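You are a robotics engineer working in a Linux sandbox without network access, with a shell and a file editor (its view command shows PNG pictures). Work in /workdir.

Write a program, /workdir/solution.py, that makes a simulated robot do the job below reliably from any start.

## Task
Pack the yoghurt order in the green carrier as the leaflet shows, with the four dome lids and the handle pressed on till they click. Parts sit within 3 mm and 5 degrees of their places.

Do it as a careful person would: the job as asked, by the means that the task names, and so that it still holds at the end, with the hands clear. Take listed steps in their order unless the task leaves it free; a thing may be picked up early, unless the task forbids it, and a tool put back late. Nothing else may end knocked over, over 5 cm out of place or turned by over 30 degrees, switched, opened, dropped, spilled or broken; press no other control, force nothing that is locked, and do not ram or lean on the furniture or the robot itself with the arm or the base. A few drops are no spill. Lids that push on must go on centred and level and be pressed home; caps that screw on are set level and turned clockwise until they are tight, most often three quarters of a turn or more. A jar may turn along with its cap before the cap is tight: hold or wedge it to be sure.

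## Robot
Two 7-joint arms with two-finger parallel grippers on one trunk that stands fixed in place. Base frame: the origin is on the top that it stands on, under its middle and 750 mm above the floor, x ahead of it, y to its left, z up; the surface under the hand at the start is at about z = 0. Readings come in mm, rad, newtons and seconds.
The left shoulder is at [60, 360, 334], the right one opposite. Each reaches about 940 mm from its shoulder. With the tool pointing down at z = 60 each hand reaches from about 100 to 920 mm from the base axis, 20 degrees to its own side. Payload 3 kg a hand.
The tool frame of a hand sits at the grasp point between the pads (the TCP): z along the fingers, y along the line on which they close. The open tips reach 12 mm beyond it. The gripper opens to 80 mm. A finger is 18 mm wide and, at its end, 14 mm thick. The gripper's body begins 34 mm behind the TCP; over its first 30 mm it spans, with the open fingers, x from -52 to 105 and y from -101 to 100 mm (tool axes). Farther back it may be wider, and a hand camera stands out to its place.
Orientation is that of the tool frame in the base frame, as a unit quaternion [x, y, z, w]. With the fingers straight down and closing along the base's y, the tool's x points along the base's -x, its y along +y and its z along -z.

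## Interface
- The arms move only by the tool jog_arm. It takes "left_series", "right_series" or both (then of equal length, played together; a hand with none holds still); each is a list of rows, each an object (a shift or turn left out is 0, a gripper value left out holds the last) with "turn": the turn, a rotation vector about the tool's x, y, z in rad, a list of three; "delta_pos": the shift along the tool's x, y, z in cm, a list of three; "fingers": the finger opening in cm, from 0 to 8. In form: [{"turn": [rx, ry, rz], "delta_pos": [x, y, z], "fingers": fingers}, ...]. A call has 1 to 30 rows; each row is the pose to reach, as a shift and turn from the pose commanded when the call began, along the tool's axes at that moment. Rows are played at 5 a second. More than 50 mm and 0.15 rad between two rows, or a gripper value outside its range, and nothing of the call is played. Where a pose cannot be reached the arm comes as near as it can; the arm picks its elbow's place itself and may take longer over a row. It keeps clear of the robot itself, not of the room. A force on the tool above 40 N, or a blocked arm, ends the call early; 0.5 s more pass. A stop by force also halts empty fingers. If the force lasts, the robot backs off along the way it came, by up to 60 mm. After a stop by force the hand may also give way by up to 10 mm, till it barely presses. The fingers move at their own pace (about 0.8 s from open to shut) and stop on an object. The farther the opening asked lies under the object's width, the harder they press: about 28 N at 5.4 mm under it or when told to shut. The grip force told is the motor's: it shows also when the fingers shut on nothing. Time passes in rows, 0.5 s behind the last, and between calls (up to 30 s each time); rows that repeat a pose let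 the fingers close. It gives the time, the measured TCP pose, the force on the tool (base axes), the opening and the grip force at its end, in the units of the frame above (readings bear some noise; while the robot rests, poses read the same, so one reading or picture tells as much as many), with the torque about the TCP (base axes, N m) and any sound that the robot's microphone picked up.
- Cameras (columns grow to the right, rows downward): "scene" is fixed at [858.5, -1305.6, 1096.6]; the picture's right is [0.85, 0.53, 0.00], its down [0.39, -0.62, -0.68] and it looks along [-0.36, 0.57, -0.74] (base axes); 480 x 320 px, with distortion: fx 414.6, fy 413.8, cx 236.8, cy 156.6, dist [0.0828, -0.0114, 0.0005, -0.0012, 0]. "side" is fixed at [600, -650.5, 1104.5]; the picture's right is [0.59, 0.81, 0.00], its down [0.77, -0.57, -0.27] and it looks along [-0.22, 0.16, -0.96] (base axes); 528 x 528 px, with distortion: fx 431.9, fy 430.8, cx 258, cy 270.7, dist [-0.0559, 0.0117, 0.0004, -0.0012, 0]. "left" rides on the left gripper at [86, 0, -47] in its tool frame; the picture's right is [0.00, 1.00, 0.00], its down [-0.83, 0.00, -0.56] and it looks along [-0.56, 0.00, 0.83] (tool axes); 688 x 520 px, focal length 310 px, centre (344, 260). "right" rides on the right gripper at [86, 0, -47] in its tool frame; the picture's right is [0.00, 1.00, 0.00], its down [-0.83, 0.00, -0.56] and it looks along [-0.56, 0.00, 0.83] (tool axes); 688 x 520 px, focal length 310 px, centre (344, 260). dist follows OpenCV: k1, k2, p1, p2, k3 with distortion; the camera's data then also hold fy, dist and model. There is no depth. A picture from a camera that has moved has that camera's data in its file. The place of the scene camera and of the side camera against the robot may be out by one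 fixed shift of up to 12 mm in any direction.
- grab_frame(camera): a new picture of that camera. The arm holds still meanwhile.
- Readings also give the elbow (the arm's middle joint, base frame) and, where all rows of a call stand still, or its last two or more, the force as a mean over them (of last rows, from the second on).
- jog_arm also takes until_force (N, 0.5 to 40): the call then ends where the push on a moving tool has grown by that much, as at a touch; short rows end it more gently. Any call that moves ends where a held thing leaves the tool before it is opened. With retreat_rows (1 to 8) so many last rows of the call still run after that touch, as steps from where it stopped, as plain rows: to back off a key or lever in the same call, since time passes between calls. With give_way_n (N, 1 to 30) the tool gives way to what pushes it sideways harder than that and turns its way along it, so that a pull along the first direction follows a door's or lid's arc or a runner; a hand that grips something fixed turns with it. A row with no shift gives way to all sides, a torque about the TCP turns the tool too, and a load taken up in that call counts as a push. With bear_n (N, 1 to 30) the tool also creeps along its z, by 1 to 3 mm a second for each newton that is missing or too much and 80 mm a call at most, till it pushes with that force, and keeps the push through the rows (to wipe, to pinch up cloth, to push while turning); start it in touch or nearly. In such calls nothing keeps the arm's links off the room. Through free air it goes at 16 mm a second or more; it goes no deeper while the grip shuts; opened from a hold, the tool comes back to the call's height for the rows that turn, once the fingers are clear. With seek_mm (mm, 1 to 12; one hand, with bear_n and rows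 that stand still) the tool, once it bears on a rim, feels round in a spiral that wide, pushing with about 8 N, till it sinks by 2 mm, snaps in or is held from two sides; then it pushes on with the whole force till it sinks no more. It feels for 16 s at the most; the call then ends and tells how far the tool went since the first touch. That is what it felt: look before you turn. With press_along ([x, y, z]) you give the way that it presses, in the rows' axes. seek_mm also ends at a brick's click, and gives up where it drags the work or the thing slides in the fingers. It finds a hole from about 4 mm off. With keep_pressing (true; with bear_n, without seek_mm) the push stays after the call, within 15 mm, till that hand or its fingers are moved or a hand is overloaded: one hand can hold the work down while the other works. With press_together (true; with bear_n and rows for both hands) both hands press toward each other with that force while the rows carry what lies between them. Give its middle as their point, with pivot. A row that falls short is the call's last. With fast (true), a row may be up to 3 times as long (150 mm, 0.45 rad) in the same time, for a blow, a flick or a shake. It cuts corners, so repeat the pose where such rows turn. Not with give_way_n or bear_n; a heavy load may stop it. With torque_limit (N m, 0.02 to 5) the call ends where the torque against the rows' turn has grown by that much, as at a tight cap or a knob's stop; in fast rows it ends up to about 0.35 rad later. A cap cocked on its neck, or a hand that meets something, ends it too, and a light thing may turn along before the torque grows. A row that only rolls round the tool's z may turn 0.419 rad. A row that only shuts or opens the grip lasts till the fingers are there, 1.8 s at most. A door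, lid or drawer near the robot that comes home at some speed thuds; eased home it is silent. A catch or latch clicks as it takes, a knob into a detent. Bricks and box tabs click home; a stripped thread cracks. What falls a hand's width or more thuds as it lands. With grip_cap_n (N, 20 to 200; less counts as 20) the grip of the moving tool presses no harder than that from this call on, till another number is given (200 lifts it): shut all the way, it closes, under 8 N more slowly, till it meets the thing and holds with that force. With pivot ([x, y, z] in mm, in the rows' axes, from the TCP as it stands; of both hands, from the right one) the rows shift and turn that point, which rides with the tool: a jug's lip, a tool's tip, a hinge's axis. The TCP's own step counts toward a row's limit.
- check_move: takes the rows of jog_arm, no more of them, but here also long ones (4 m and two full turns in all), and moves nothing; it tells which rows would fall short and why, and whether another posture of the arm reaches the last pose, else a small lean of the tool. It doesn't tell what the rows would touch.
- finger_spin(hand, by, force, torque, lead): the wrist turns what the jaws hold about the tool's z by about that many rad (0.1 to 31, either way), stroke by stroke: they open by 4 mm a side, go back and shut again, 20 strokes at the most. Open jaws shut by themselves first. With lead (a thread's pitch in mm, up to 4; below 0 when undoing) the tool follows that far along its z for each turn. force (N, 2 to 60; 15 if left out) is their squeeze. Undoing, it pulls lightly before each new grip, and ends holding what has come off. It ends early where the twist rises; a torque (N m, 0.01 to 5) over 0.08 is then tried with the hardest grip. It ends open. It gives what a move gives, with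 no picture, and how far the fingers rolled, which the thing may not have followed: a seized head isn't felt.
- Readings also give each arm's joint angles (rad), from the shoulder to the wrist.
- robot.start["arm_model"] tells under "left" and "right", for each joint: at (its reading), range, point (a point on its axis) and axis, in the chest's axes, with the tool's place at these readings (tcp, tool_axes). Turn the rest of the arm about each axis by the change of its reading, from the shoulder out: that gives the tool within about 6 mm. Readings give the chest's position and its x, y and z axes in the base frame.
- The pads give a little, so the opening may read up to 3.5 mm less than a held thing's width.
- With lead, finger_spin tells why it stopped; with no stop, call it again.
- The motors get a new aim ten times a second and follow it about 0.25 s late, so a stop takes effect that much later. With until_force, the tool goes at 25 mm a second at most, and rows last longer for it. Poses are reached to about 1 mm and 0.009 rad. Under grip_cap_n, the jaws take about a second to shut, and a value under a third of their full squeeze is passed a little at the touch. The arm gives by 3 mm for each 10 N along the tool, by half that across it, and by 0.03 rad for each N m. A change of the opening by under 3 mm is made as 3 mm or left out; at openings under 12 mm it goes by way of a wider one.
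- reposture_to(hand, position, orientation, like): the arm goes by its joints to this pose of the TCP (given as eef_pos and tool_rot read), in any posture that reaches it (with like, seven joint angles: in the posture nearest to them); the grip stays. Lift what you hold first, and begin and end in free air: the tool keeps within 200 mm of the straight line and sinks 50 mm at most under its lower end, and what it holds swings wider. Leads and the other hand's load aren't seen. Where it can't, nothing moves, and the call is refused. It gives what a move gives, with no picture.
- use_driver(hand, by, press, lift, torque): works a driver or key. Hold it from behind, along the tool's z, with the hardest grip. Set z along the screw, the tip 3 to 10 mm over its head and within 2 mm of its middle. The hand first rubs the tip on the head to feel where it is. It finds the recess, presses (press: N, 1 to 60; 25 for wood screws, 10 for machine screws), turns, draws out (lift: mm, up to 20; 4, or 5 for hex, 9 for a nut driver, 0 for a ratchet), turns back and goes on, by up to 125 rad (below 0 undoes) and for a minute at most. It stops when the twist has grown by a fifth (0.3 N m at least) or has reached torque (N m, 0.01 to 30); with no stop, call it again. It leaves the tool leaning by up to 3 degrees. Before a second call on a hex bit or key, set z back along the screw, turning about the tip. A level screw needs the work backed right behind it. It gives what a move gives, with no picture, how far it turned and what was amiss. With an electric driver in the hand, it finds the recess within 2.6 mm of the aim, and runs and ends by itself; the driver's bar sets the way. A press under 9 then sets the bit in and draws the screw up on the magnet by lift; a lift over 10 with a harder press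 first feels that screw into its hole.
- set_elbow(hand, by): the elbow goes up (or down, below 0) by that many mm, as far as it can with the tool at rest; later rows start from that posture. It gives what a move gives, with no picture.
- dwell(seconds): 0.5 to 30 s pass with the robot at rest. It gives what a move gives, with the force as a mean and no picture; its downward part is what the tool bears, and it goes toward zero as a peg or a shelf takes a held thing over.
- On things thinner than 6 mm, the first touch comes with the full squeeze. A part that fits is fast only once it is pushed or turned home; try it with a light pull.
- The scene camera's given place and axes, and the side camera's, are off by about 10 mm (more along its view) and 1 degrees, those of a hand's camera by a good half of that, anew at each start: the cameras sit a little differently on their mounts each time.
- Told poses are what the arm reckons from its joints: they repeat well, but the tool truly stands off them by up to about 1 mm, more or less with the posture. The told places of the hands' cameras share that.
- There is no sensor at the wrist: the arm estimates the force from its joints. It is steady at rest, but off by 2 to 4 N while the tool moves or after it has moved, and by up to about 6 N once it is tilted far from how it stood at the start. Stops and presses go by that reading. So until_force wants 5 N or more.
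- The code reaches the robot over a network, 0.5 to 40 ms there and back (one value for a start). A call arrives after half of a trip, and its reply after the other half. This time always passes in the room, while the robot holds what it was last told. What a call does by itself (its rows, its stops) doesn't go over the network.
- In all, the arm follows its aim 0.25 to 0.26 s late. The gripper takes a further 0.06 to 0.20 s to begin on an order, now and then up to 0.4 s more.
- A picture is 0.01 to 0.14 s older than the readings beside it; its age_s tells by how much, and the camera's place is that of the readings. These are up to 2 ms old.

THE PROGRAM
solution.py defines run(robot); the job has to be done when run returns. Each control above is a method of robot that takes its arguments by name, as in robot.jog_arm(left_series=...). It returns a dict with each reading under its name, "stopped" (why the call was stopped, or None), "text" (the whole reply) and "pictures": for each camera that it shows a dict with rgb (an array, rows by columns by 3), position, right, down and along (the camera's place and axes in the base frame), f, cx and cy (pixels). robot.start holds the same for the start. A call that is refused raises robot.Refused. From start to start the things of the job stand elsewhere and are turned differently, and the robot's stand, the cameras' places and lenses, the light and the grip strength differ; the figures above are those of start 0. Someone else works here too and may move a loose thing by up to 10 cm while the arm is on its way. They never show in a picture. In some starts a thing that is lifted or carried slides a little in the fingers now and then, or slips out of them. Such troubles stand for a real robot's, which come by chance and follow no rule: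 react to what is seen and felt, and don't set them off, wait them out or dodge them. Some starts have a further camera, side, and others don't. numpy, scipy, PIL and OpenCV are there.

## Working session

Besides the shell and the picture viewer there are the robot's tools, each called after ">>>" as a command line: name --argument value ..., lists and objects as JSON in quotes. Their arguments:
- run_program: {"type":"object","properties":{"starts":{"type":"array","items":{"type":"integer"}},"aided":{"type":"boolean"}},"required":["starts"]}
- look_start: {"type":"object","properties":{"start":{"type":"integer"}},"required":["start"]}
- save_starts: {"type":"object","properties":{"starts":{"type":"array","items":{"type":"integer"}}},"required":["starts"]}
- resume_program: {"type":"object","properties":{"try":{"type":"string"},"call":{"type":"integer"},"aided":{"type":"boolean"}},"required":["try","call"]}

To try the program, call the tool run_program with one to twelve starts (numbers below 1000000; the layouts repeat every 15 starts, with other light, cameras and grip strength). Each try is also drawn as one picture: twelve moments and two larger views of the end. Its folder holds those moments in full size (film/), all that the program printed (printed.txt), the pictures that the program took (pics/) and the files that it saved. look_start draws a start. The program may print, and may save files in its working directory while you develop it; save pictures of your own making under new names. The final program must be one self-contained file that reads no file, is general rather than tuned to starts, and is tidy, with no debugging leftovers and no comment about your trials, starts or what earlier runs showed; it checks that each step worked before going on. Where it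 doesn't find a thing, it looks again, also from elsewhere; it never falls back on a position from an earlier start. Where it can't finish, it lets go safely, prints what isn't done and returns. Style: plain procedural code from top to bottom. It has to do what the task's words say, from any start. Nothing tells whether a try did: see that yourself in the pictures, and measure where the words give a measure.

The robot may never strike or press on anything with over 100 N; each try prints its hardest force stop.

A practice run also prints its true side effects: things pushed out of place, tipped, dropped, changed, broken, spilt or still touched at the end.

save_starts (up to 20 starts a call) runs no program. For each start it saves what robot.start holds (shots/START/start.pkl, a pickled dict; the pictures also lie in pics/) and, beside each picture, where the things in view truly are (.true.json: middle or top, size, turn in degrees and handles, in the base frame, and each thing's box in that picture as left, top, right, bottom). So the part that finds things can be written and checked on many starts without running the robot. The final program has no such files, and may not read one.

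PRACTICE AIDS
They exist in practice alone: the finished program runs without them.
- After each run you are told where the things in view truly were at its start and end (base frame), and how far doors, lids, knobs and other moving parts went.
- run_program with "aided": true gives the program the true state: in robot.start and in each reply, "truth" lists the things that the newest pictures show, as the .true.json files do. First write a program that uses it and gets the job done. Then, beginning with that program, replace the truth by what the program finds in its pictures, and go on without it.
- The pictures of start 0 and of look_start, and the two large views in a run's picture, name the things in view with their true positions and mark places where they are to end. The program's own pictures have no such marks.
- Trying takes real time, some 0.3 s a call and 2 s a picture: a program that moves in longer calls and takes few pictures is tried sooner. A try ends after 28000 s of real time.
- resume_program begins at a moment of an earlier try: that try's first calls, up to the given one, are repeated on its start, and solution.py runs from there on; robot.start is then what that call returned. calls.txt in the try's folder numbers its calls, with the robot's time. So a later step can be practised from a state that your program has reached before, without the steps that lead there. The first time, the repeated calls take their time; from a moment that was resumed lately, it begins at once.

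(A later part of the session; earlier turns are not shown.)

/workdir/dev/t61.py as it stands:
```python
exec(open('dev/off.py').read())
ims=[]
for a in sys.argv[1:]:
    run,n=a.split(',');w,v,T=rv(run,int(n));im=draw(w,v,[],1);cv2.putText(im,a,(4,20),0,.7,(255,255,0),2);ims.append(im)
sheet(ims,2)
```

>>> run_program --starts '[178,180,158,196,160,194,148,183,187,140,141,144]' --aided true

```text
start 178: the program ran to its end; ended at 1157 s after 731 calls; force stops 0; side effects: none; picture: runs/024_start178/film.png
truly, at the start (base frame, mm): pot carrier middle [318.0, -455.0, 25.0], turned 90.0 degrees; yoghurt pot middle [193.0, -735.0, 38.0], turned 68.0 degrees; granola tub middle [367.0, -255.0, 19.0], turned 90.0 degrees; birch spoon middle [267.0, -241.0, 62.0], turned 90.0 degrees; yoghurt pot middle [277.0, -852.0, 38.0], turned -96.0 degrees; berry tub middle [505.0, -326.0, 19.0], turned -86.0 degrees; birch spoon middle [267.0, -191.0, 62.0], turned 90.0 degrees; yoghurt pot middle [323.0, -655.0, 38.0], turned 90.0 degrees; granola tub middle [392.0, -6.0, 16.0], turned 41.0 degrees; birch spoon middle [267.0, -141.0, 62.0], turned 90.0 degrees; yoghurt pot middle [342.0, -744.0, 38.0], turned -150.0 degrees; berry tub middle [495.0, -46.0, 19.0], turned -51.0 degrees; birch spoon middle [267.0, -91.0, 62.0], turned 90.0 degrees; honey portion middle [461.0, -242.0, 31.0], turned 18.0 degrees; honey portion middle [312.0, 17.0, 17.0], turned -177.0 degrees; dome lid middle [469.0, -464.0, 20.0], turned -121.0 degrees
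truly, at the end (base frame, mm): pot carrier middle [319.0, -456.0, 25.0], turned 90.0 degrees; yoghurt pot middle [363.0, -410.0, 42.0], turned 115.0 degrees; granola tub middle [363.0, -410.0, 75.0], turned 46.0 degrees; birch spoon middle [382.0, -291.0, 9.0], turned 40.0 degrees; yoghurt pot middle [274.0, -501.0, 42.0], turned -56.0 degrees; berry tub middle [273.0, -410.0, 75.0], turned -96.0 degrees; birch spoon middle [372.0, -355.0, 64.0], turned 90.0 degrees; yoghurt pot middle [363.0, -500.0, 42.0], turned 101.0 degrees; granola tub middle [274.0, -501.0, 75.0], turned -22.0 degrees; birch spoon middle [264.0, -355.0, 64.0], turned 91.0 degrees; yoghurt pot middle [273.0, -410.0, 42.0], turned -140.0 degrees; berry tub middle [363.0, -501.0, 75.0], turned -162.0 degrees; birch spoon middle [263.0, -557.0, 64.0], turned 90.0 degrees; honey portion middle [319.0, -355.0, 43.0], turned -5.0 degrees; honey portion middle [319.0, -556.0, 43.0], turned -73.0 degrees; dome lid middle [273.0, -410.0, 80.0], turned -128.0 degrees
Not packed: spoon, handle
t 1157 real 1834 views 241 elbow -30

start 180: the program ran to its end; ended at 714 s after 411 calls; force stops 0; side effects: none; picture: runs/024_start180/film.png
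truly, at the start (base frame, mm): pot carrier middle [363.0, -453.0, 25.0], turned 180.0 degrees; yoghurt pot middle [239.0, -776.0, 38.0], turned -170.0 degrees; granola tub middle [582.0, -78.0, 16.0], turned 133.0 degrees; birch spoon middle [320.0, -285.0, 62.0], turned 90.0 degrees; yoghurt pot middle [251.0, -619.0, 38.0], turned -94.0 degrees; berry tub middle [549.0, -423.0, 19.0], turned 169.0 degrees; birch spoon middle [320.0, -235.0, 62.0], turned 90.0 degrees; yoghurt pot middle [361.0, -673.0, 38.0], turned 96.0 degrees; granola tub middle [421.0, -271.0, 19.0], turned -105.0 degrees; birch spoon middle [320.0, -185.0, 62.0], turned 90.0 degrees; yoghurt pot middle [404.0, -824.0, 38.0], turned -175.0 degrees; berry tub middle [528.0, -175.0, 19.0], turned -81.0 degrees; birch spoon middle [320.0, -135.0, 62.0], turned 90.0 degrees; honey portion middle [454.0, -119.0, 31.0], turned -180.0 degrees; honey portion middle [524.0, -351.0, 31.0], turned -13.0 degrees; dome lid middle [570.0, -689.0, 19.0], turned 67.0 degrees
truly, at the end (base frame, mm): pot carrier middle [364.0, -455.0, 25.0], turned 180.0 degrees; yoghurt pot middle [408.0, -500.0, 42.0], turned -142.0 degrees; granola tub middle [408.0, -500.0, 75.0], turned 96.0 degrees; birch spoon middle [263.0, -510.0, 64.0], turned 0.0 degrees; yoghurt pot middle [319.0, -501.0, 42.0], turned -66.0 degrees; berry tub middle [319.0, -501.0, 75.0], turned 138.0 degrees; birch spoon middle [465.0, -510.0, 64.0], turned 0.0 degrees; yoghurt pot middle [409.0, -411.0, 42.0], turned 121.0 degrees; granola tub middle [320.0, -411.0, 75.0], turned -138.0 degrees; birch spoon middle [465.0, -400.0, 64.0], turned 178.0 degrees; yoghurt pot middle [319.0, -410.0, 42.0], turned -144.0 degrees; berry tub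 middle [408.0, -411.0, 75.0], turned -106.0 degrees; birch spoon middle [262.0, -400.0, 64.0], turned 0.0 degrees; honey portion middle [465.0, -455.0, 43.0], turned 151.0 degrees; honey portion middle [263.0, -456.0, 43.0], turned -18.0 degrees; dome lid middle [408.0, -500.0, 80.0], turned 68.0 degrees
The order is packed.
t 714 real 1320 views 135 elbow -16

start 158: the program ran to its end; ended at 1026 s after 576 calls; force stops 0; side effects: none; picture: runs/024_start158/film.png
truly, at the start (base frame, mm): pot carrier middle [308.0, -452.0, 25.0], turned 90.0 degrees; yoghurt pot middle [175.0, -676.0, 38.0], turned -43.0 degrees; granola tub middle [500.0, -165.0, 19.0], turned 173.0 degrees; birch spoon middle [258.0, -237.0, 62.0], turned 90.0 degrees; yoghurt pot middle [250.0, -880.0, 38.0], turned -115.0 degrees; berry tub middle [507.0, -395.0, 18.0], turned 138.0 degrees; birch spoon middle [257.0, -187.0, 62.0], turned 90.0 degrees; yoghurt pot middle [367.0, -625.0, 38.0], turned -179.0 degrees; granola tub middle [372.0, -272.0, 19.0], turned -114.0 degrees; birch spoon middle [257.0, -137.0, 62.0], turned 90.0 degrees; yoghurt pot middle [302.0, -790.0, 38.0], turned -7.0 degrees; berry tub middle [332.0, -54.0, 19.0], turned -142.0 degrees; birch spoon middle [257.0, -87.0, 62.0], turned 90.0 degrees; honey portion middle [467.0, -58.0, 31.0], turned 73.0 degrees; honey portion middle [483.0, -317.0, 31.0], turned -159.0 degrees; dome lid middle [443.0, -744.0, 20.0], turned 46.0 degrees
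truly, at the end (base frame, mm): pot carrier middle [309.0, -452.0, 25.0], turned 90.0 degrees; yoghurt pot middle [264.0, -498.0, 42.0], turned -13.0 degrees; granola tub middle [265.0, -498.0, 75.0], turned 128.0 degrees; birch spoon middle [363.0, -553.0, 64.0], turned 90.0 degrees; yoghurt pot middle [354.0, -406.0, 42.0], turned -50.0 degrees; berry tub middle [353.0, -497.0, 75.0], turned 157.0 degrees; birch spoon middle [254.0, -351.0, 64.0], turned 90.0 degrees; yoghurt pot middle [353.0, -497.0, 42.0], turned -151.0 degrees; granola tub middle [353.0, -406.0, 75.0], turned 169.0 degrees; birch spoon middle [362.0, -351.0, 64.0], turned 90.0 degrees; yoghurt pot middle [263.0, -408.0, 42.0], turned -11.0 degrees; berry tub middle [263.0, -408.0, 75.0], turned 158.0 degrees; birch spoon middle [253.0, -553.0, 64.0], turned -90.0 degrees; honey portion middle [310.0, -553.0, 43.0], turned -77.0 degrees; honey portion middle [309.0, -352.0, 43.0], turned -158.0 degrees; dome lid middle [263.0, -408.0, 80.0], turned 48.0 degrees
Not packed: handle
t 1026 real 1681 views 192 elbow -29

start 196: the program ran to its end; ended at 767 s after 457 calls; force stops 0; side effects: honey1 broken; spilled 21 ml or g; something was spilt; picture: runs/024_start196/film.png
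truly, at the start (base frame, mm): pot carrier middle [361.0, -510.0, 25.0], turned 94.0 degrees; yoghurt pot middle [132.0, -495.0, 30.0], turned -123.0 degrees; granola tub middle [537.0, -374.0, 19.0], turned -107.0 degrees; birch spoon middle [296.0, -299.0, 62.0], turned 94.0 degrees; yoghurt pot middle [243.0, -794.0, 38.0], turned 176.0 degrees; berry tub middle [378.0, -301.0, 19.0], turned -59.0 degrees; birch spoon middle [292.0, -249.0, 62.0], turned 94.0 degrees; yoghurt pot middle [380.0, -709.0, 38.0], turned 94.0 degrees; granola tub middle [373.0, -57.0, 16.0], turned -172.0 degrees; birch spoon middle [289.0, -199.0, 62.0], turned 94.0 degrees; yoghurt pot middle [386.0, -804.0, 38.0], turned 94.0 degrees; berry tub middle [367.0, -134.0, 19.0], turned -80.0 degrees; birch spoon middle [285.0, -149.0, 62.0], turned 94.0 degrees; honey portion middle [403.0, -213.0, 31.0], turned 135.0 degrees; honey portion middle [499.0, -96.0, 31.0], turned 88.0 degrees; dome lid middle [566.0, -503.0, 18.0], turned 105.0 degrees
truly, at the end (base frame, mm): pot carrier middle [362.0, -510.0, 25.0], turned 94.0 degrees; yoghurt pot middle [410.0, -552.0, 42.0], turned -140.0 degrees; granola tub middle [403.0, -461.0, 75.0], turned -118.0 degrees; birch spoon middle [296.0, -299.0, 62.0], turned 94.0 degrees; yoghurt pot middle [403.0, -461.0, 42.0], turned -123.0 degrees; berry tub middle [313.0, -469.0, 75.0], turned -60.0 degrees; birch spoon middle [292.0, -249.0, 62.0], turned 94.0 degrees; yoghurt pot middle [320.0, -559.0, 42.0], turned 104.0 degrees; granola tub middle [320.0, -559.0, 75.0], turned 112.0 degrees; birch spoon middle [289.0, -199.0, 62.0], turned 94.0 degrees; yoghurt pot middle [314.0, -469.0, 42.0], turned 96.0 degrees; berry tub middle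 [410.0, -552.0, 75.0], turned -83.0 degrees; birch spoon middle [285.0, -149.0, 62.0], turned 94.0 degrees; honey portion middle [355.0, -410.0, 43.0], turned 93.0 degrees; honey portion middle [-6400.0, 1520.0, -60750.0], turned -2.0 degrees; dome lid middle [403.0, -461.0, 80.0], turned 91.0 degrees
Not packed: honey, spoon, spoon, spoon, spoon, handle
t 767 real 1377 views 169 elbow -55

start 160: the program ran to its end; ended at 992 s after 599 calls; force stops 0; side effects: none; picture: runs/024_start160/film.png
truly, at the start (base frame, mm): pot carrier middle [395.0, -460.0, 25.0], turned 170.0 degrees; yoghurt pot middle [172.0, -652.0, 38.0], turned 107.0 degrees; granola tub middle [331.0, -257.0, 19.0], turned 60.0 degrees; birch spoon middle [259.0, -243.0, 62.0], turned 90.0 degrees; yoghurt pot middle [193.0, -557.0, 38.0], turned 83.0 degrees; berry tub middle [437.0, -278.0, 19.0], turned -172.0 degrees; birch spoon middle [259.0, -193.0, 62.0], turned 90.0 degrees; yoghurt pot middle [361.0, -644.0, 38.0], turned -22.0 degrees; granola tub middle [372.0, -109.0, 19.0], turned -169.0 degrees; birch spoon middle [258.0, -143.0, 62.0], turned 90.0 degrees; yoghurt pot middle [370.0, -752.0, 38.0], turned 98.0 degrees; berry tub middle [512.0, -10.0, 16.0], turned 43.0 degrees; birch spoon middle [258.0, -93.0, 62.0], turned 90.0 degrees; honey portion middle [547.0, -227.0, 17.0], turned 90.0 degrees; honey portion middle [418.0, 20.0, 17.0], turned 6.0 degrees; dome lid middle [484.0, -653.0, 20.0], turned -4.0 degrees
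truly, at the end (base frame, mm): pot carrier middle [395.0, -460.0, 25.0], turned 170.0 degrees; yoghurt pot middle [446.0, -423.0, 42.0], turned 168.0 degrees; granola tub middle [431.0, -512.0, 75.0], turned 12.0 degrees; birch spoon middle [485.0, -532.0, 64.0], turned -10.0 degrees; yoghurt pot middle [430.0, -512.0, 42.0], turned 89.0 degrees; berry tub middle [341.0, -497.0, 75.0], turned 151.0 degrees; birch spoon middle [503.0, -425.0, 64.0], turned 170.0 degrees; yoghurt pot middle [342.0, -496.0, 42.0], turned -17.0 degrees; granola tub middle [358.0, -407.0, 75.0], turned 150.0 degrees; birch spoon middle [286.0, -497.0, 64.0], turned -10.0 degrees; yoghurt pot middle [358.0, -407.0, 42.0], turned 66.0 degrees; berry tub middle [446.0, -423.0, 75.0], turned 26.0 degrees; birch spoon middle [305.0, -387.0, 64.0], turned -10.0 degrees; honey portion middle [493.0, -477.0, 43.0], turned -123.0 degrees; honey portion middle [295.0, -443.0, 43.0], turned 144.0 degrees; dome lid middle [342.0, -496.0, 80.0], turned 6.0 degrees
The order is packed.
t 992 real 1656 views 203 elbow 6

start 194: the program ran to its end; ended at 866 s after 500 calls; force stops 0; side effects: none; picture: runs/024_start194/film.png
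truly, at the start (base frame, mm): pot carrier middle [402.0, -442.0, 25.0], turned -70.0 degrees; yoghurt pot middle [181.0, -566.0, 38.0], turned 62.0 degrees; granola tub middle [337.0, -242.0, 19.0], turned 92.0 degrees; birch spoon middle [237.0, -229.0, 62.0], turned 92.0 degrees; yoghurt pot middle [242.0, -751.0, 38.0], turned 11.0 degrees; berry tub middle [455.0, -246.0, 19.0], turned -4.0 degrees; birch spoon middle [236.0, -179.0, 62.0], turned 92.0 degrees; yoghurt pot middle [303.0, -643.0, 38.0], turned 92.0 degrees; granola tub middle [335.0, -150.0, 19.0], turned 92.0 degrees; birch spoon middle [234.0, -129.0, 62.0], turned 92.0 degrees; yoghurt pot middle [355.0, -739.0, 38.0], turned 177.0 degrees; berry tub middle [464.0, -152.0, 19.0], turned 33.0 degrees; birch spoon middle [233.0, -79.0, 62.0], turned 92.0 degrees; honey portion middle [373.0, -11.0, 31.0], turned 175.0 degrees; honey portion middle [354.0, -78.0, 31.0], turned -26.0 degrees; dome lid middle [433.0, -639.0, 20.0], turned 92.0 degrees
truly, at the end (base frame, mm): pot carrier middle [404.0, -443.0, 25.0], turned -70.0 degrees; yoghurt pot middle [461.0, -470.0, 42.0], turned 113.0 degrees; granola tub middle [430.0, -386.0, 75.0], turned 37.0 degrees; birch spoon middle [489.0, -520.0, 64.0], turned 110.0 degrees; yoghurt pot middle [377.0, -502.0, 42.0], turned 45.0 degrees; berry tub middle [461.0, -470.0, 75.0], turned -64.0 degrees; birch spoon middle [387.0, -557.0, 64.0], turned 110.0 degrees; yoghurt pot middle [430.0, -386.0, 42.0], turned 134.0 degrees; granola tub middle [377.0, -503.0, 75.0], turned 14.0 degrees; birch spoon middle [317.0, -367.0, 64.0], turned 110.0 degrees; yoghurt pot middle [345.0, -417.0, 42.0], turned 176.0 degrees; berry tub middle [345.0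, -418.0, 75.0], turned 2.0 degrees; birch spoon middle [421.0, -330.0, 64.0], turned 112.0 degrees; honey portion middle [369.0, -349.0, 43.0], turned -137.0 degrees; honey portion middle [439.0, -538.0, 43.0], turned -17.0 degrees; dome lid middle [345.0, -417.0, 80.0], turned 125.0 degrees
Not packed: handle
t 866 real 1502 views 168 elbow -13

start 148: the program ran to its end; ended at 816 s after 466 calls; force stops 0; side effects: none; picture: runs/024_start148/film.png
truly, at the start (base frame, mm): pot carrier middle [318.0, -455.0, 25.0], turned 90.0 degrees; yoghurt pot middle [193.0, -735.0, 38.0], turned 68.0 degrees; granola tub middle [367.0, -255.0, 19.0], turned 90.0 degrees; birch spoon middle [267.0, -241.0, 62.0], turned 90.0 degrees; yoghurt pot middle [277.0, -852.0, 38.0], turned -96.0 degrees; berry tub middle [505.0, -326.0, 19.0], turned -86.0 degrees; birch spoon middle [267.0, -191.0, 62.0], turned 90.0 degrees; yoghurt pot middle [323.0, -655.0, 38.0], turned 90.0 degrees; granola tub middle [392.0, -6.0, 16.0], turned 41.0 degrees; birch spoon middle [267.0, -141.0, 62.0], turned 90.0 degrees; yoghurt pot middle [342.0, -744.0, 38.0], turned -150.0 degrees; berry tub middle [495.0, -46.0, 19.0], turned -51.0 degrees; birch spoon middle [267.0, -91.0, 62.0], turned 90.0 degrees; honey portion middle [461.0, -242.0, 31.0], turned 18.0 degrees; honey portion middle [312.0, 17.0, 17.0], turned -177.0 degrees; dome lid middle [469.0, -464.0, 20.0], turned -121.0 degrees
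truly, at the end (base frame, mm): pot carrier middle [317.0, -454.0, 25.0], turned 90.0 degrees; yoghurt pot middle [363.0, -499.0, 42.0], turned 106.0 degrees; granola tub middle [273.0, -499.0, 75.0], turned 24.0 degrees; birch spoon middle [372.0, -555.0, 64.0], turned 90.0 degrees; yoghurt pot middle [273.0, -499.0, 42.0], turned -58.0 degrees; berry tub middle [362.0, -499.0, 75.0], turned -98.0 degrees; birch spoon middle [262.0, -353.0, 64.0], turned 90.0 degrees; yoghurt pot middle [363.0, -410.0, 42.0], turned 124.0 degrees; granola tub middle [362.0, -410.0, 75.0], turned 3.0 degrees; birch spoon middle [372.0, -353.0, 64.0], turned 90.0 degrees; yoghurt pot middle [273.0, -408.0, 42.0], turned -139.0 degrees; berry tub middle [273.0, -408.0, 75.0], turned -129.0 degrees; birch spoon middle [263.0, -555.0, 64.0], turned -90.0 degrees; honey portion middle [318.0, -353.0, 43.0], turned 1.0 degrees; honey portion middle [317.0, -554.0, 43.0], turned -127.0 degrees; dome lid middle [273.0, -408.0, 80.0], turned -142.0 degrees
The order is packed.
t 816 real 1572 views 151 elbow -21

start 183: the program ran to its end; ended at 1038 s after 591 calls; force stops 0; side effects: none; picture: runs/024_start183/film.png
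truly, at the start (base frame, mm): pot carrier middle [316.0, -489.0, 25.0], turned 176.0 degrees; yoghurt pot middle [230.0, -647.0, 38.0], turned 90.0 degrees; granola tub middle [508.0, -351.0, 19.0], turned 178.0 degrees; birch spoon middle [269.0, -232.0, 62.0], turned 90.0 degrees; yoghurt pot middle [196.0, -741.0, 38.0], turned 30.0 degrees; berry tub middle [345.0, -253.0, 19.0], turned 37.0 degrees; birch spoon middle [269.0, -182.0, 62.0], turned 90.0 degrees; yoghurt pot middle [309.0, -631.0, 38.0], turned -80.0 degrees; granola tub middle [332.0, 0.0, 16.0], turned 1.0 degrees; birch spoon middle [268.0, -132.0, 62.0], turned 90.0 degrees; yoghurt pot middle [359.0, -758.0, 38.0], turned -9.0 degrees; berry tub middle [523.0, -120.0, 17.0], turned 34.0 degrees; birch spoon middle [268.0, -82.0, 62.0], turned 90.0 degrees; honey portion middle [341.0, -93.0, 31.0], turned -74.0 degrees; honey portion middle [467.0, 22.0, 17.0], turned -178.0 degrees; dome lid middle [525.0, -534.0, 18.0], turned -67.0 degrees
truly, at the end (base frame, mm): pot carrier middle [316.0, -489.0, 25.0], turned 176.0 degrees; yoghurt pot middle [358.0, -537.0, 42.0], turned 115.0 degrees; granola tub middle [358.0, -537.0, 75.0], turned 152.0 degrees; birch spoon middle [220.0, -426.0, 64.0], turned -4.0 degrees; yoghurt pot middle [364.0, -448.0, 42.0], turned 70.0 degrees; berry tub middle [364.0, -447.0, 75.0], turned -41.0 degrees; birch spoon middle [211.0, -538.0, 64.0], turned -4.0 degrees; yoghurt pot middle [267.0, -531.0, 42.0], turned -74.0 degrees; granola tub middle [274.0, -441.0, 75.0], turned -68.0 degrees; birch spoon middle [420.0, -441.0, 64.0], turned -4.0 degrees; yoghurt pot middle [274.0, -441.0, 42.0], turned 15.0 degrees; berry tub middle [267.0, -531.0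, 75.0], turned -41.0 degrees; birch spoon middle [151.0, -130.0, 1.0], turned -4.0 degrees; honey portion middle [215.0, -481.0, 43.0], turned -132.0 degrees; honey portion middle [417.0, -497.0, 43.0], turned -102.0 degrees; dome lid middle [358.0, -537.0, 80.0], turned -71.0 degrees
Not packed: spoon, handle
t 1038 real 1715 views 214 elbow -19

start 187: the program ran to its end; ended at 398 s after 206 calls; force stops 0; side effects: none; picture: runs/024_start187/film.png
truly, at the start (base frame, mm): pot carrier middle [360.0, -453.0, 25.0], turned 92.0 degrees; yoghurt pot middle [231.0, -620.0, 38.0], turned -75.0 degrees; granola tub middle [421.0, -36.0, 19.0], turned 67.0 degrees; birch spoon middle [303.0, -240.0, 62.0], turned 92.0 degrees; yoghurt pot middle [317.0, -795.0, 38.0], turned -98.0 degrees; berry tub middle [524.0, -281.0, 19.0], turned -55.0 degrees; birch spoon middle [302.0, -190.0, 62.0], turned 92.0 degrees; yoghurt pot middle [359.0, -684.0, 38.0], turned -5.0 degrees; granola tub middle [454.0, -129.0, 19.0], turned 89.0 degrees; birch spoon middle [300.0, -140.0, 62.0], turned 92.0 degrees; yoghurt pot middle [509.0, -527.0, 38.0], turned -12.0 degrees; berry tub middle [498.0, -413.0, 19.0], turned -103.0 degrees; birch spoon middle [299.0, -90.0, 62.0], turned 92.0 degrees; honey portion middle [585.0, -122.0, 17.0], turned 93.0 degrees; honey portion middle [512.0, -41.0, 31.0], turned -162.0 degrees; dome lid middle [527.0, -634.0, 20.0], turned -167.0 degrees
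truly, at the end (base frame, mm): pot carrier middle [360.0, -453.0, 25.0], turned 92.0 degrees; yoghurt pot middle [231.0, -620.0, 38.0], turned -75.0 degrees; granola tub middle [421.0, -36.0, 19.0], turned 67.0 degrees; birch spoon middle [303.0, -240.0, 62.0], turned 92.0 degrees; yoghurt pot middle [367.0, -696.0, 85.0], turned -99.0 degrees; berry tub middle [524.0, -281.0, 19.0], turned -55.0 degrees; birch spoon middle [302.0, -190.0, 62.0], turned 92.0 degrees; yoghurt pot middle [363.0, -688.0, 38.0], turned -13.0 degrees; granola tub middle [454.0, -129.0, 19.0], turned 89.0 degrees; birch spoon middle [300.0, -140.0, 62.0], turned 92.0 degrees; yoghurt pot middle [314.0, -410.0, 42.0], turned -12.0 degrees; berry tub middle [498.0, -413.0, 19.0], turned -103.0 degrees; birch spoon middle [299.0, -90.0, 62.0], turned 92.0 degrees; honey portion middle [585.0, -122.0, 17.0], turned 93.0 degrees; honey portion middle [512.0, -41.0, 31.0], turned -162.0 degrees; dome lid middle [527.0, -634.0, 20.0], turned -167.0 degrees
Not packed: pot, pot, pot, berry, granola, granola, berry, lid, lid, lid, lid, honey, honey, spoon, spoon, spoon, spoon, handle
t 398 real 1081 views 86 elbow -7

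start 140: the program ran to its end; ended at 867 s after 498 calls; force stops 0; side effects: none; picture: runs/024_start140/film.png
truly, at the start (base frame, mm): pot carrier middle [370.0, -500.0, 25.0], turned 90.0 degrees; yoghurt pot middle [233.0, -564.0, 38.0], turned -69.0 degrees; granola tub middle [420.0, -300.0, 19.0], turned 90.0 degrees; birch spoon middle [320.0, -285.0, 62.0], turned 90.0 degrees; yoghurt pot middle [288.0, -821.0, 38.0], turned 101.0 degrees; berry tub middle [494.0, -245.0, 19.0], turned 170.0 degrees; birch spoon middle [320.0, -235.0, 62.0], turned 90.0 degrees; yoghurt pot middle [534.0, -500.0, 38.0], turned 71.0 degrees; granola tub middle [508.0, -56.0, 17.0], turned 148.0 degrees; birch spoon middle [320.0, -185.0, 62.0], turned 90.0 degrees; yoghurt pot middle [376.0, -779.0, 38.0], turned 85.0 degrees; berry tub middle [520.0, -402.0, 19.0], turned -43.0 degrees; birch spoon middle [320.0, -135.0, 62.0], turned 90.0 degrees; honey portion middle [390.0, -69.0, 31.0], turned -67.0 degrees; honey portion middle [501.0, -143.0, 31.0], turned 178.0 degrees; dome lid middle [515.0, -657.0, 20.0], turned -62.0 degrees
truly, at the end (base frame, mm): pot carrier middle [371.0, -501.0, 25.0], turned 90.0 degrees; yoghurt pot middle [416.0, -456.0, 42.0], turned -88.0 degrees; granola tub middle [326.0, -546.0, 75.0], turned 36.0 degrees; birch spoon middle [317.0, -602.0, 64.0], turned 90.0 degrees; yoghurt pot middle [416.0, -546.0, 42.0], turned -154.0 degrees; berry tub middle [416.0, -546.0, 75.0], turned 144.0 degrees; birch spoon middle [425.0, -602.0, 64.0], turned 90.0 degrees; yoghurt pot middle [326.0, -457.0, 42.0], turned 70.0 degrees; granola tub middle [417.0, -457.0, 75.0], turned -166.0 degrees; birch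 spoon middle [425.0, -400.0, 64.0], turned 90.0 degrees; yoghurt pot middle [326.0, -546.0, 42.0], turned 92.0 degrees; berry tub middle [326.0, -456.0, 75.0], turned -57.0 degrees; birch spoon middle [316.0, -400.0, 64.0], turned 91.0 degrees; honey portion middle [371.0, -602.0, 43.0], turned -167.0 degrees; honey portion middle [370.0, -400.0, 43.0], turned 157.0 degrees; dome lid middle [326.0, -457.0, 80.0], turned -54.0 degrees
The order is packed.
t 867 real 1489 views 163 elbow -114

start 141: the program ran to its end; ended at 969 s after 573 calls; force stops 0; side effects: none; picture: runs/024_start141/film.png
truly, at the start (base frame, mm): pot carrier middle [447.0, -455.0, 25.0], turned -4.0 degrees; yoghurt pot middle [273.0, -812.0, 38.0], turned -109.0 degrees; granola tub middle [564.0, -216.0, 16.0], turned -106.0 degrees; birch spoon middle [308.0, -288.0, 62.0], turned 91.0 degrees; yoghurt pot middle [255.0, -529.0, 38.0], turned -88.0 degrees; berry tub middle [564.0, -308.0, 16.0], turned 120.0 degrees; birch spoon middle [307.0, -238.0, 62.0], turned 91.0 degrees; yoghurt pot middle [373.0, -610.0, 38.0], turned -135.0 degrees; granola tub middle [385.0, -210.0, 19.0], turned -126.0 degrees; birch spoon middle [307.0, -188.0, 62.0], turned 91.0 degrees; yoghurt pot middle [377.0, -714.0, 38.0], turned -48.0 degrees; berry tub middle [552.0, -53.0, 16.0], turned -72.0 degrees; birch spoon middle [307.0, -138.0, 62.0], turned 91.0 degrees; honey portion middle [374.0, -78.0, 31.0], turned -172.0 degrees; honey portion middle [467.0, -143.0, 31.0], turned 94.0 degrees; dome lid middle [487.0, -638.0, 20.0], turned 99.0 degrees
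truly, at the end (base frame, mm): pot carrier middle [449.0, -454.0, 25.0], turned -4.0 degrees; yoghurt pot middle [497.0, -412.0, 42.0], turned -71.0 degrees; granola tub middle [407.0, -405.0, 75.0], turned -66.0 degrees; birch spoon middle [546.0, -515.0, 64.0], turned -4.0 degrees; yoghurt pot middle [491.0, -502.0, 42.0], turned -64.0 degrees; berry tub middle [497.0, -412.0, 75.0], turned 84.0 degrees; birch spoon middle [344.0, -501.0, 64.0], turned -4.0 degrees; yoghurt pot middle [401.0, -495.0, 42.0], turned -161.0 degrees; granola tub middle [492.0, -502.0, 75.0], turned -143.0 degrees; birch spoon middle [553.0, -405.0, 64.0], turned 176.0 degrees; yoghurt pot middle [407.0, -406.0, 42.0], turned -44.0 degrees; berry tub middle [401.0, -495.0, 75.0], turned -134.0 degrees; birch spoon middle [352.0, -394.0, 64.0], turned -4.0 degrees; honey portion middle [348.0, -447.0, 43.0], turned 134.0 degrees; honey portion middle [549.0, -461.0, 43.0], turned -27.0 degrees; dome lid middle [497.0, -412.0, 80.0], turned 142.0 degrees
The order is packed.
t 969 real 1628 views 190 elbow -68

start 144: the program ran to its end; ended at 994 s after 571 calls; force stops 0; side effects: none; picture: runs/024_start144/film.png
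truly, at the start (base frame, mm): pot carrier middle [320.0, -450.0, 25.0], turned 90.0 degrees; yoghurt pot middle [230.0, -650.0, 38.0], turned 90.0 degrees; granola tub middle [473.0, -384.0, 19.0], turned 130.0 degrees; birch spoon middle [270.0, -235.0, 62.0], turned 90.0 degrees; yoghurt pot middle [145.0, -733.0, 34.0], turned -90.0 degrees; berry tub middle [489.0, -216.0, 19.0], turned -25.0 degrees; birch spoon middle [270.0, -185.0, 62.0], turned 90.0 degrees; yoghurt pot middle [370.0, -684.0, 38.0], turned -15.0 degrees; granola tub middle [363.0, -216.0, 19.0], turned 15.0 degrees; birch spoon middle [270.0, -135.0, 62.0], turned 90.0 degrees; yoghurt pot middle [332.0, -765.0, 38.0], turned 96.0 degrees; berry tub middle [528.0, -96.0, 16.0], turned -76.0 degrees; birch spoon middle [270.0, -85.0, 62.0], turned 90.0 degrees; honey portion middle [415.0, -36.0, 31.0], turned 59.0 degrees; honey portion middle [472.0, -17.0, 31.0], turned 2.0 degrees; dome lid middle [527.0, -561.0, 17.0], turned 36.0 degrees
truly, at the end (base frame, mm): pot carrier middle [320.0, -450.0, 25.0], turned 90.0 degrees; yoghurt pot middle [365.0, -404.0, 42.0], turned 122.0 degrees; granola tub middle [274.0, -494.0, 75.0], turned 108.0 degrees; birch spoon middle [264.0, -349.0, 64.0], turned 90.0 degrees; yoghurt pot middle [365.0, -494.0, 42.0], turned 22.0 degrees; berry tub middle [275.0, -404.0, 75.0], turned -66.0 degrees; birch spoon middle [376.0, -550.0, 64.0], turned 90.0 degrees; yoghurt pot middle [274.0, -405.0, 42.0], turned -45.0 degrees; granola tub middle [364.0, -404.0, 75.0], turned -30.0 degrees; birch spoon middle [376.0, -349.0, 64.0], turned 90.0 degrees; yoghurt pot middle [275.0, -495.0, 42.0], turned 101.0 degrees; berry tub middle [364.0, -494.0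, 75.0], turned -146.0 degrees; birch spoon middle [266.0, -551.0, 64.0], turned -90.0 degrees; honey portion middle [321.0, -551.0, 43.0], turned -13.0 degrees; honey portion middle [320.0, -349.0, 43.0], turned -39.0 degrees; dome lid middle [274.0, -405.0, 80.0], turned 29.0 degrees
Not packed: handle
t 994 real 1685 views 195 elbow -23
```

```bash
cd /workdir; for s in 178 180 158 196 160 194 148 183 187 140 141 144; do echo "== $s"; grep -E "DROP|SLIP|no plan|NO WAY|REFUSED|Trace|turn over|felt|other way" runs/024_start$s/log.txt | sed 's/  */ /g' | cut -c1-100 | awk '{k=$3 $4 $5; if(k==p){n++}else{if(n)print "   (x" n+1 ")"; n=0; print}; p=k} END{if(n)print "   (x" n+1 ")"}'; done
```

```text
== 178
 289.5 c156 SLIP berry [ 310.9 -404.9 304.3] 65.60
 291.0 c157 DROP berry [ 323.5 -410.8 301. ] [ 311. -405. 304.1]
 443.2 c255 no plan berry
 475.0 c276 REFUSED [-0.1 0.1 0.1 2.6 2.7 -0.5 1.8] [array([-0.5, -0.1, 0.1, 2.6, 0.4, 0.6, 0.4]), a
   (x3)
 477.7 c277 REFUSED [-0.2 0.1 0.1 2.6 2.8 -0.5 1.7] [array([-0.5, -0.3, 0.2, 2.8, 0.6, 0.4, 0.9]), a
 480.1 c278 REFUSED [-0.4 0.1 0.2 2.4 2.5 -0.3 0.8] [array([-0.5, 0.1, 0.4, 2.4, 2.4, -0.3, 0.9]), a
   (x2)
 481.9 c279 REFUSED [-0.5 0. 0.3 2.3 2.8 -0.3 0.4] [array([-0.8, -0.3, 0.4, 2.8, 0.4, 0.7, 0.6])]
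   (x2)
 484.5 c280 REFUSED [-0.4 -0. 0.3 2.5 1.8 -0.3 1.1] [array([-0.3, -0. , 0.1, 2.5, 1.8, -0.3, 1.1]), 
 486.2 c281 REFUSED [-0.4 -0.1 0.2 2.4 2.3 -0.4 0.6] [array([-0.2, -0.2, -0.3, 2.8, -0. , 0.7, 0.3])
   (x4)
 490.4 c283 REFUSED [-0.3 -0.1 0.1 2.3 2.4 -0.5 0. ] [array([-0.3, -0.1, 0.1, 2.3, 2.5, -0.4, 0. ]),
   (x2)
 492.2 c284 REFUSED [-0.3 -0.2 0. 2.2 2.6 -0.5 -0.1] [array([ 0.4, -0. , -0.3, 2.2, 2.1, -0.5, -2.3]
   (x3)
 495.0 c285 REFUSED [-0.5 -0.2 0.2 2.2 2.8 -0.6 -0.3] [array([-0.2, -0. , 0.4, 2.4, 1.1, 0. , 0.1]),
 497.4 c286 REFUSED [-0.3 -0.1 0.2 2.2 2.2 -0.3 -0.3] [array([-0.3, -0.1, 0.2, 2.2, 2.2, -0.3, -0.3]
   (x5)
 504.7 c289 REFUSED [-0.8 -0.1 0.8 2.2 2.2 -0.2 -0.6] [array([-0.8, -0.1, 0.8, 2.2, 2.1, -0.2, -0.5]
 641.1 c369 DROP lid [ 392.2 -779.8 117.1] [ 416.5 -711.8 138.1]
 789.2 c448 DROP honey [324.9 18.9 84.1] [347.5 -8.2 86.4]
1089.7 c653 SLIP spoon [ 399.4 -359.2 227.3] 38.90
1091.2 c654 DROP spoon [ 357.8 -296. 207.1] [ 399.4 -359.2 227.3]
1106.3 c668 no plan spoon
   (x6)
== 180
== 158
 383.8 c205 DROP berry [ 414.3 -489.5 149.5] [ 378.8 -497.5 154.9]
 460.0 c247 DROP lid [ 367.2 -474.2 153.5] [ 315.2 -441.1 167.4]
 606.0 c327 turn over 12
 767.9 c402 DROP honey [ 497.2 -155.1 143.8] [ 505.5 -224.2 166.3]
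 942.9 c520 DROP handle [ 214.6 -183.6 213.6] [ 228.8 -205.7 222.1]
 966.9 c535 no plan handle
   (x6)
== 196
 383.5 c215 DROP berry [ 438.1 -272.3 111.7] [ 452.3 -347.3 122.2]
 640.4 c350 DROP honey [ 526.7 -191.3 119.5] [ 533.7 -256.9 127.3]
 679.2 c387 no plan honey
   (x2)
== 160
 144.0 c90 REFUSED [ 0.1 1. -0.2 0.7 -0. 1.9 -0.1] [array([ 0.1, 0.9, -0.2, 0.7, -0. , 1.9, -0.1]), 
 145.9 c91 REFUSED [ 0.9 0.9 -0.2 0.8 -0.2 1.9 -0.5] [array([ 0.9, 0.9, -0.3, 0.8, -0.2, 1.9, -0.5])
   (x2)
 518.3 c311 DROP lid [ 368.8 -784.7 107.1] [ 394.5 -729.3 115.7]
 798.1 c470 DROP spoon [ 297.4 -132. 180.2] [ 328.2 -175.9 189.5]
 829.6 c490 felt -5.00 [0.8, -2.1, 0.0]
== 194
 97.0 c50 DROP pot [ 367.7 -707.9 125. ] [ 385. -644.3 136.5]
 554.2 c304 DROP honey [ 367.1 -108.5 123. ] [ 384.5 -170.7 132. ]
 754.0 c433 no plan handle
 777.6 c450 DROP handle [ 188.9 -162.3 209.3] [ 216.8 -175.1 217.6]
 805.3 c463 no plan handle
   (x5)
== 148
 281.0 c145 DROP berry [ 495.2 -119.5 117. ] [ 482.6 -192.8 135.2]
 503.3 c278 DROP lid [ 446.6 -646.2 107.5] [ 443. -584.9 131.4]
== 183
 346.2 c184 DROP berry [ 368.8 -330.3 118.3] [ 373.7 -383.9 136.8]
 580.7 c319 DROP honey [ 366.4 -156.4 134.4] [ 378.3 -221.4 147.8]
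 685.6 c380 DROP spoon [ 350.9 -224.9 189.7] [ 360.7 -295. 203.9]
 721.4 c400 felt -4.84 [-0.1, 0.1, 4.0]
 739.1 c411 SLIP spoon [282.7 -81.6 108. ] 0.00
 792.8 c450 no plan spoon
   (x3)
== 187
 165.8 c79 DROP pot [ 352.1 -659. 144.4] [ 347.8 -588.5 150.6]
== 140
 225.2 c113 DROP pot [ 316.4 -789.3 120.8] [ 366.4 -719.7 131.4]
 391.1 c216 DROP granola [ 517.9 -124.8 104.5] [ 521.2 -206.8 121.1]
 462.1 c257 DROP berry [ 483.7 -410. 125.6] [ 451.9 -487.6 140.8]
== 141
 196.0 c102 DROP pot [ 338. -731.4 129.5] [ 369. -674.3 137.5]
 334.7 c179 DROP granola [ 541.2 -282.5 119.1] [ 498.1 -338.7 141.4]
 570.9 c331 SLIP lid [ 564. -782.1 145.2] 34.10
 614.0 c356 DROP lid [ 555.9 -728.5 127. ] [ 550.5 -672.4 149.7]
 702.9 c399 DROP honey [ 468.8 -194.9 138.3] [ 462.2 -248.6 157.4]
== 144
 216.9 c108 DROP pot [ 337.3 -731.4 128.8] [ 339.7 -665.1 143.4]
 550.5 c300 DROP lid [ 339.3 -833.4 135.1] [ 355.1 -776.2 158.3]
 712.0 c380 DROP honey [421.8 -75.5 127.5] [ 420.5 -154. 141.1]
 925.2 c516 SLIP handle [ 267.8 -231.3 225.6] 19.70
 926.7 c517 DROP handle [ 251.7 -206.1 219. ] [ 267.8 -231.2 225.6]
 943.2 c533 no plan handle
   (x6)
```

```bash
cd /workdir; export OMP_NUM_THREADS=1; python3 dev/t61.py 24:158,191 24:194,167 24:144,194 24:187,85
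```

```text
(no output)
```

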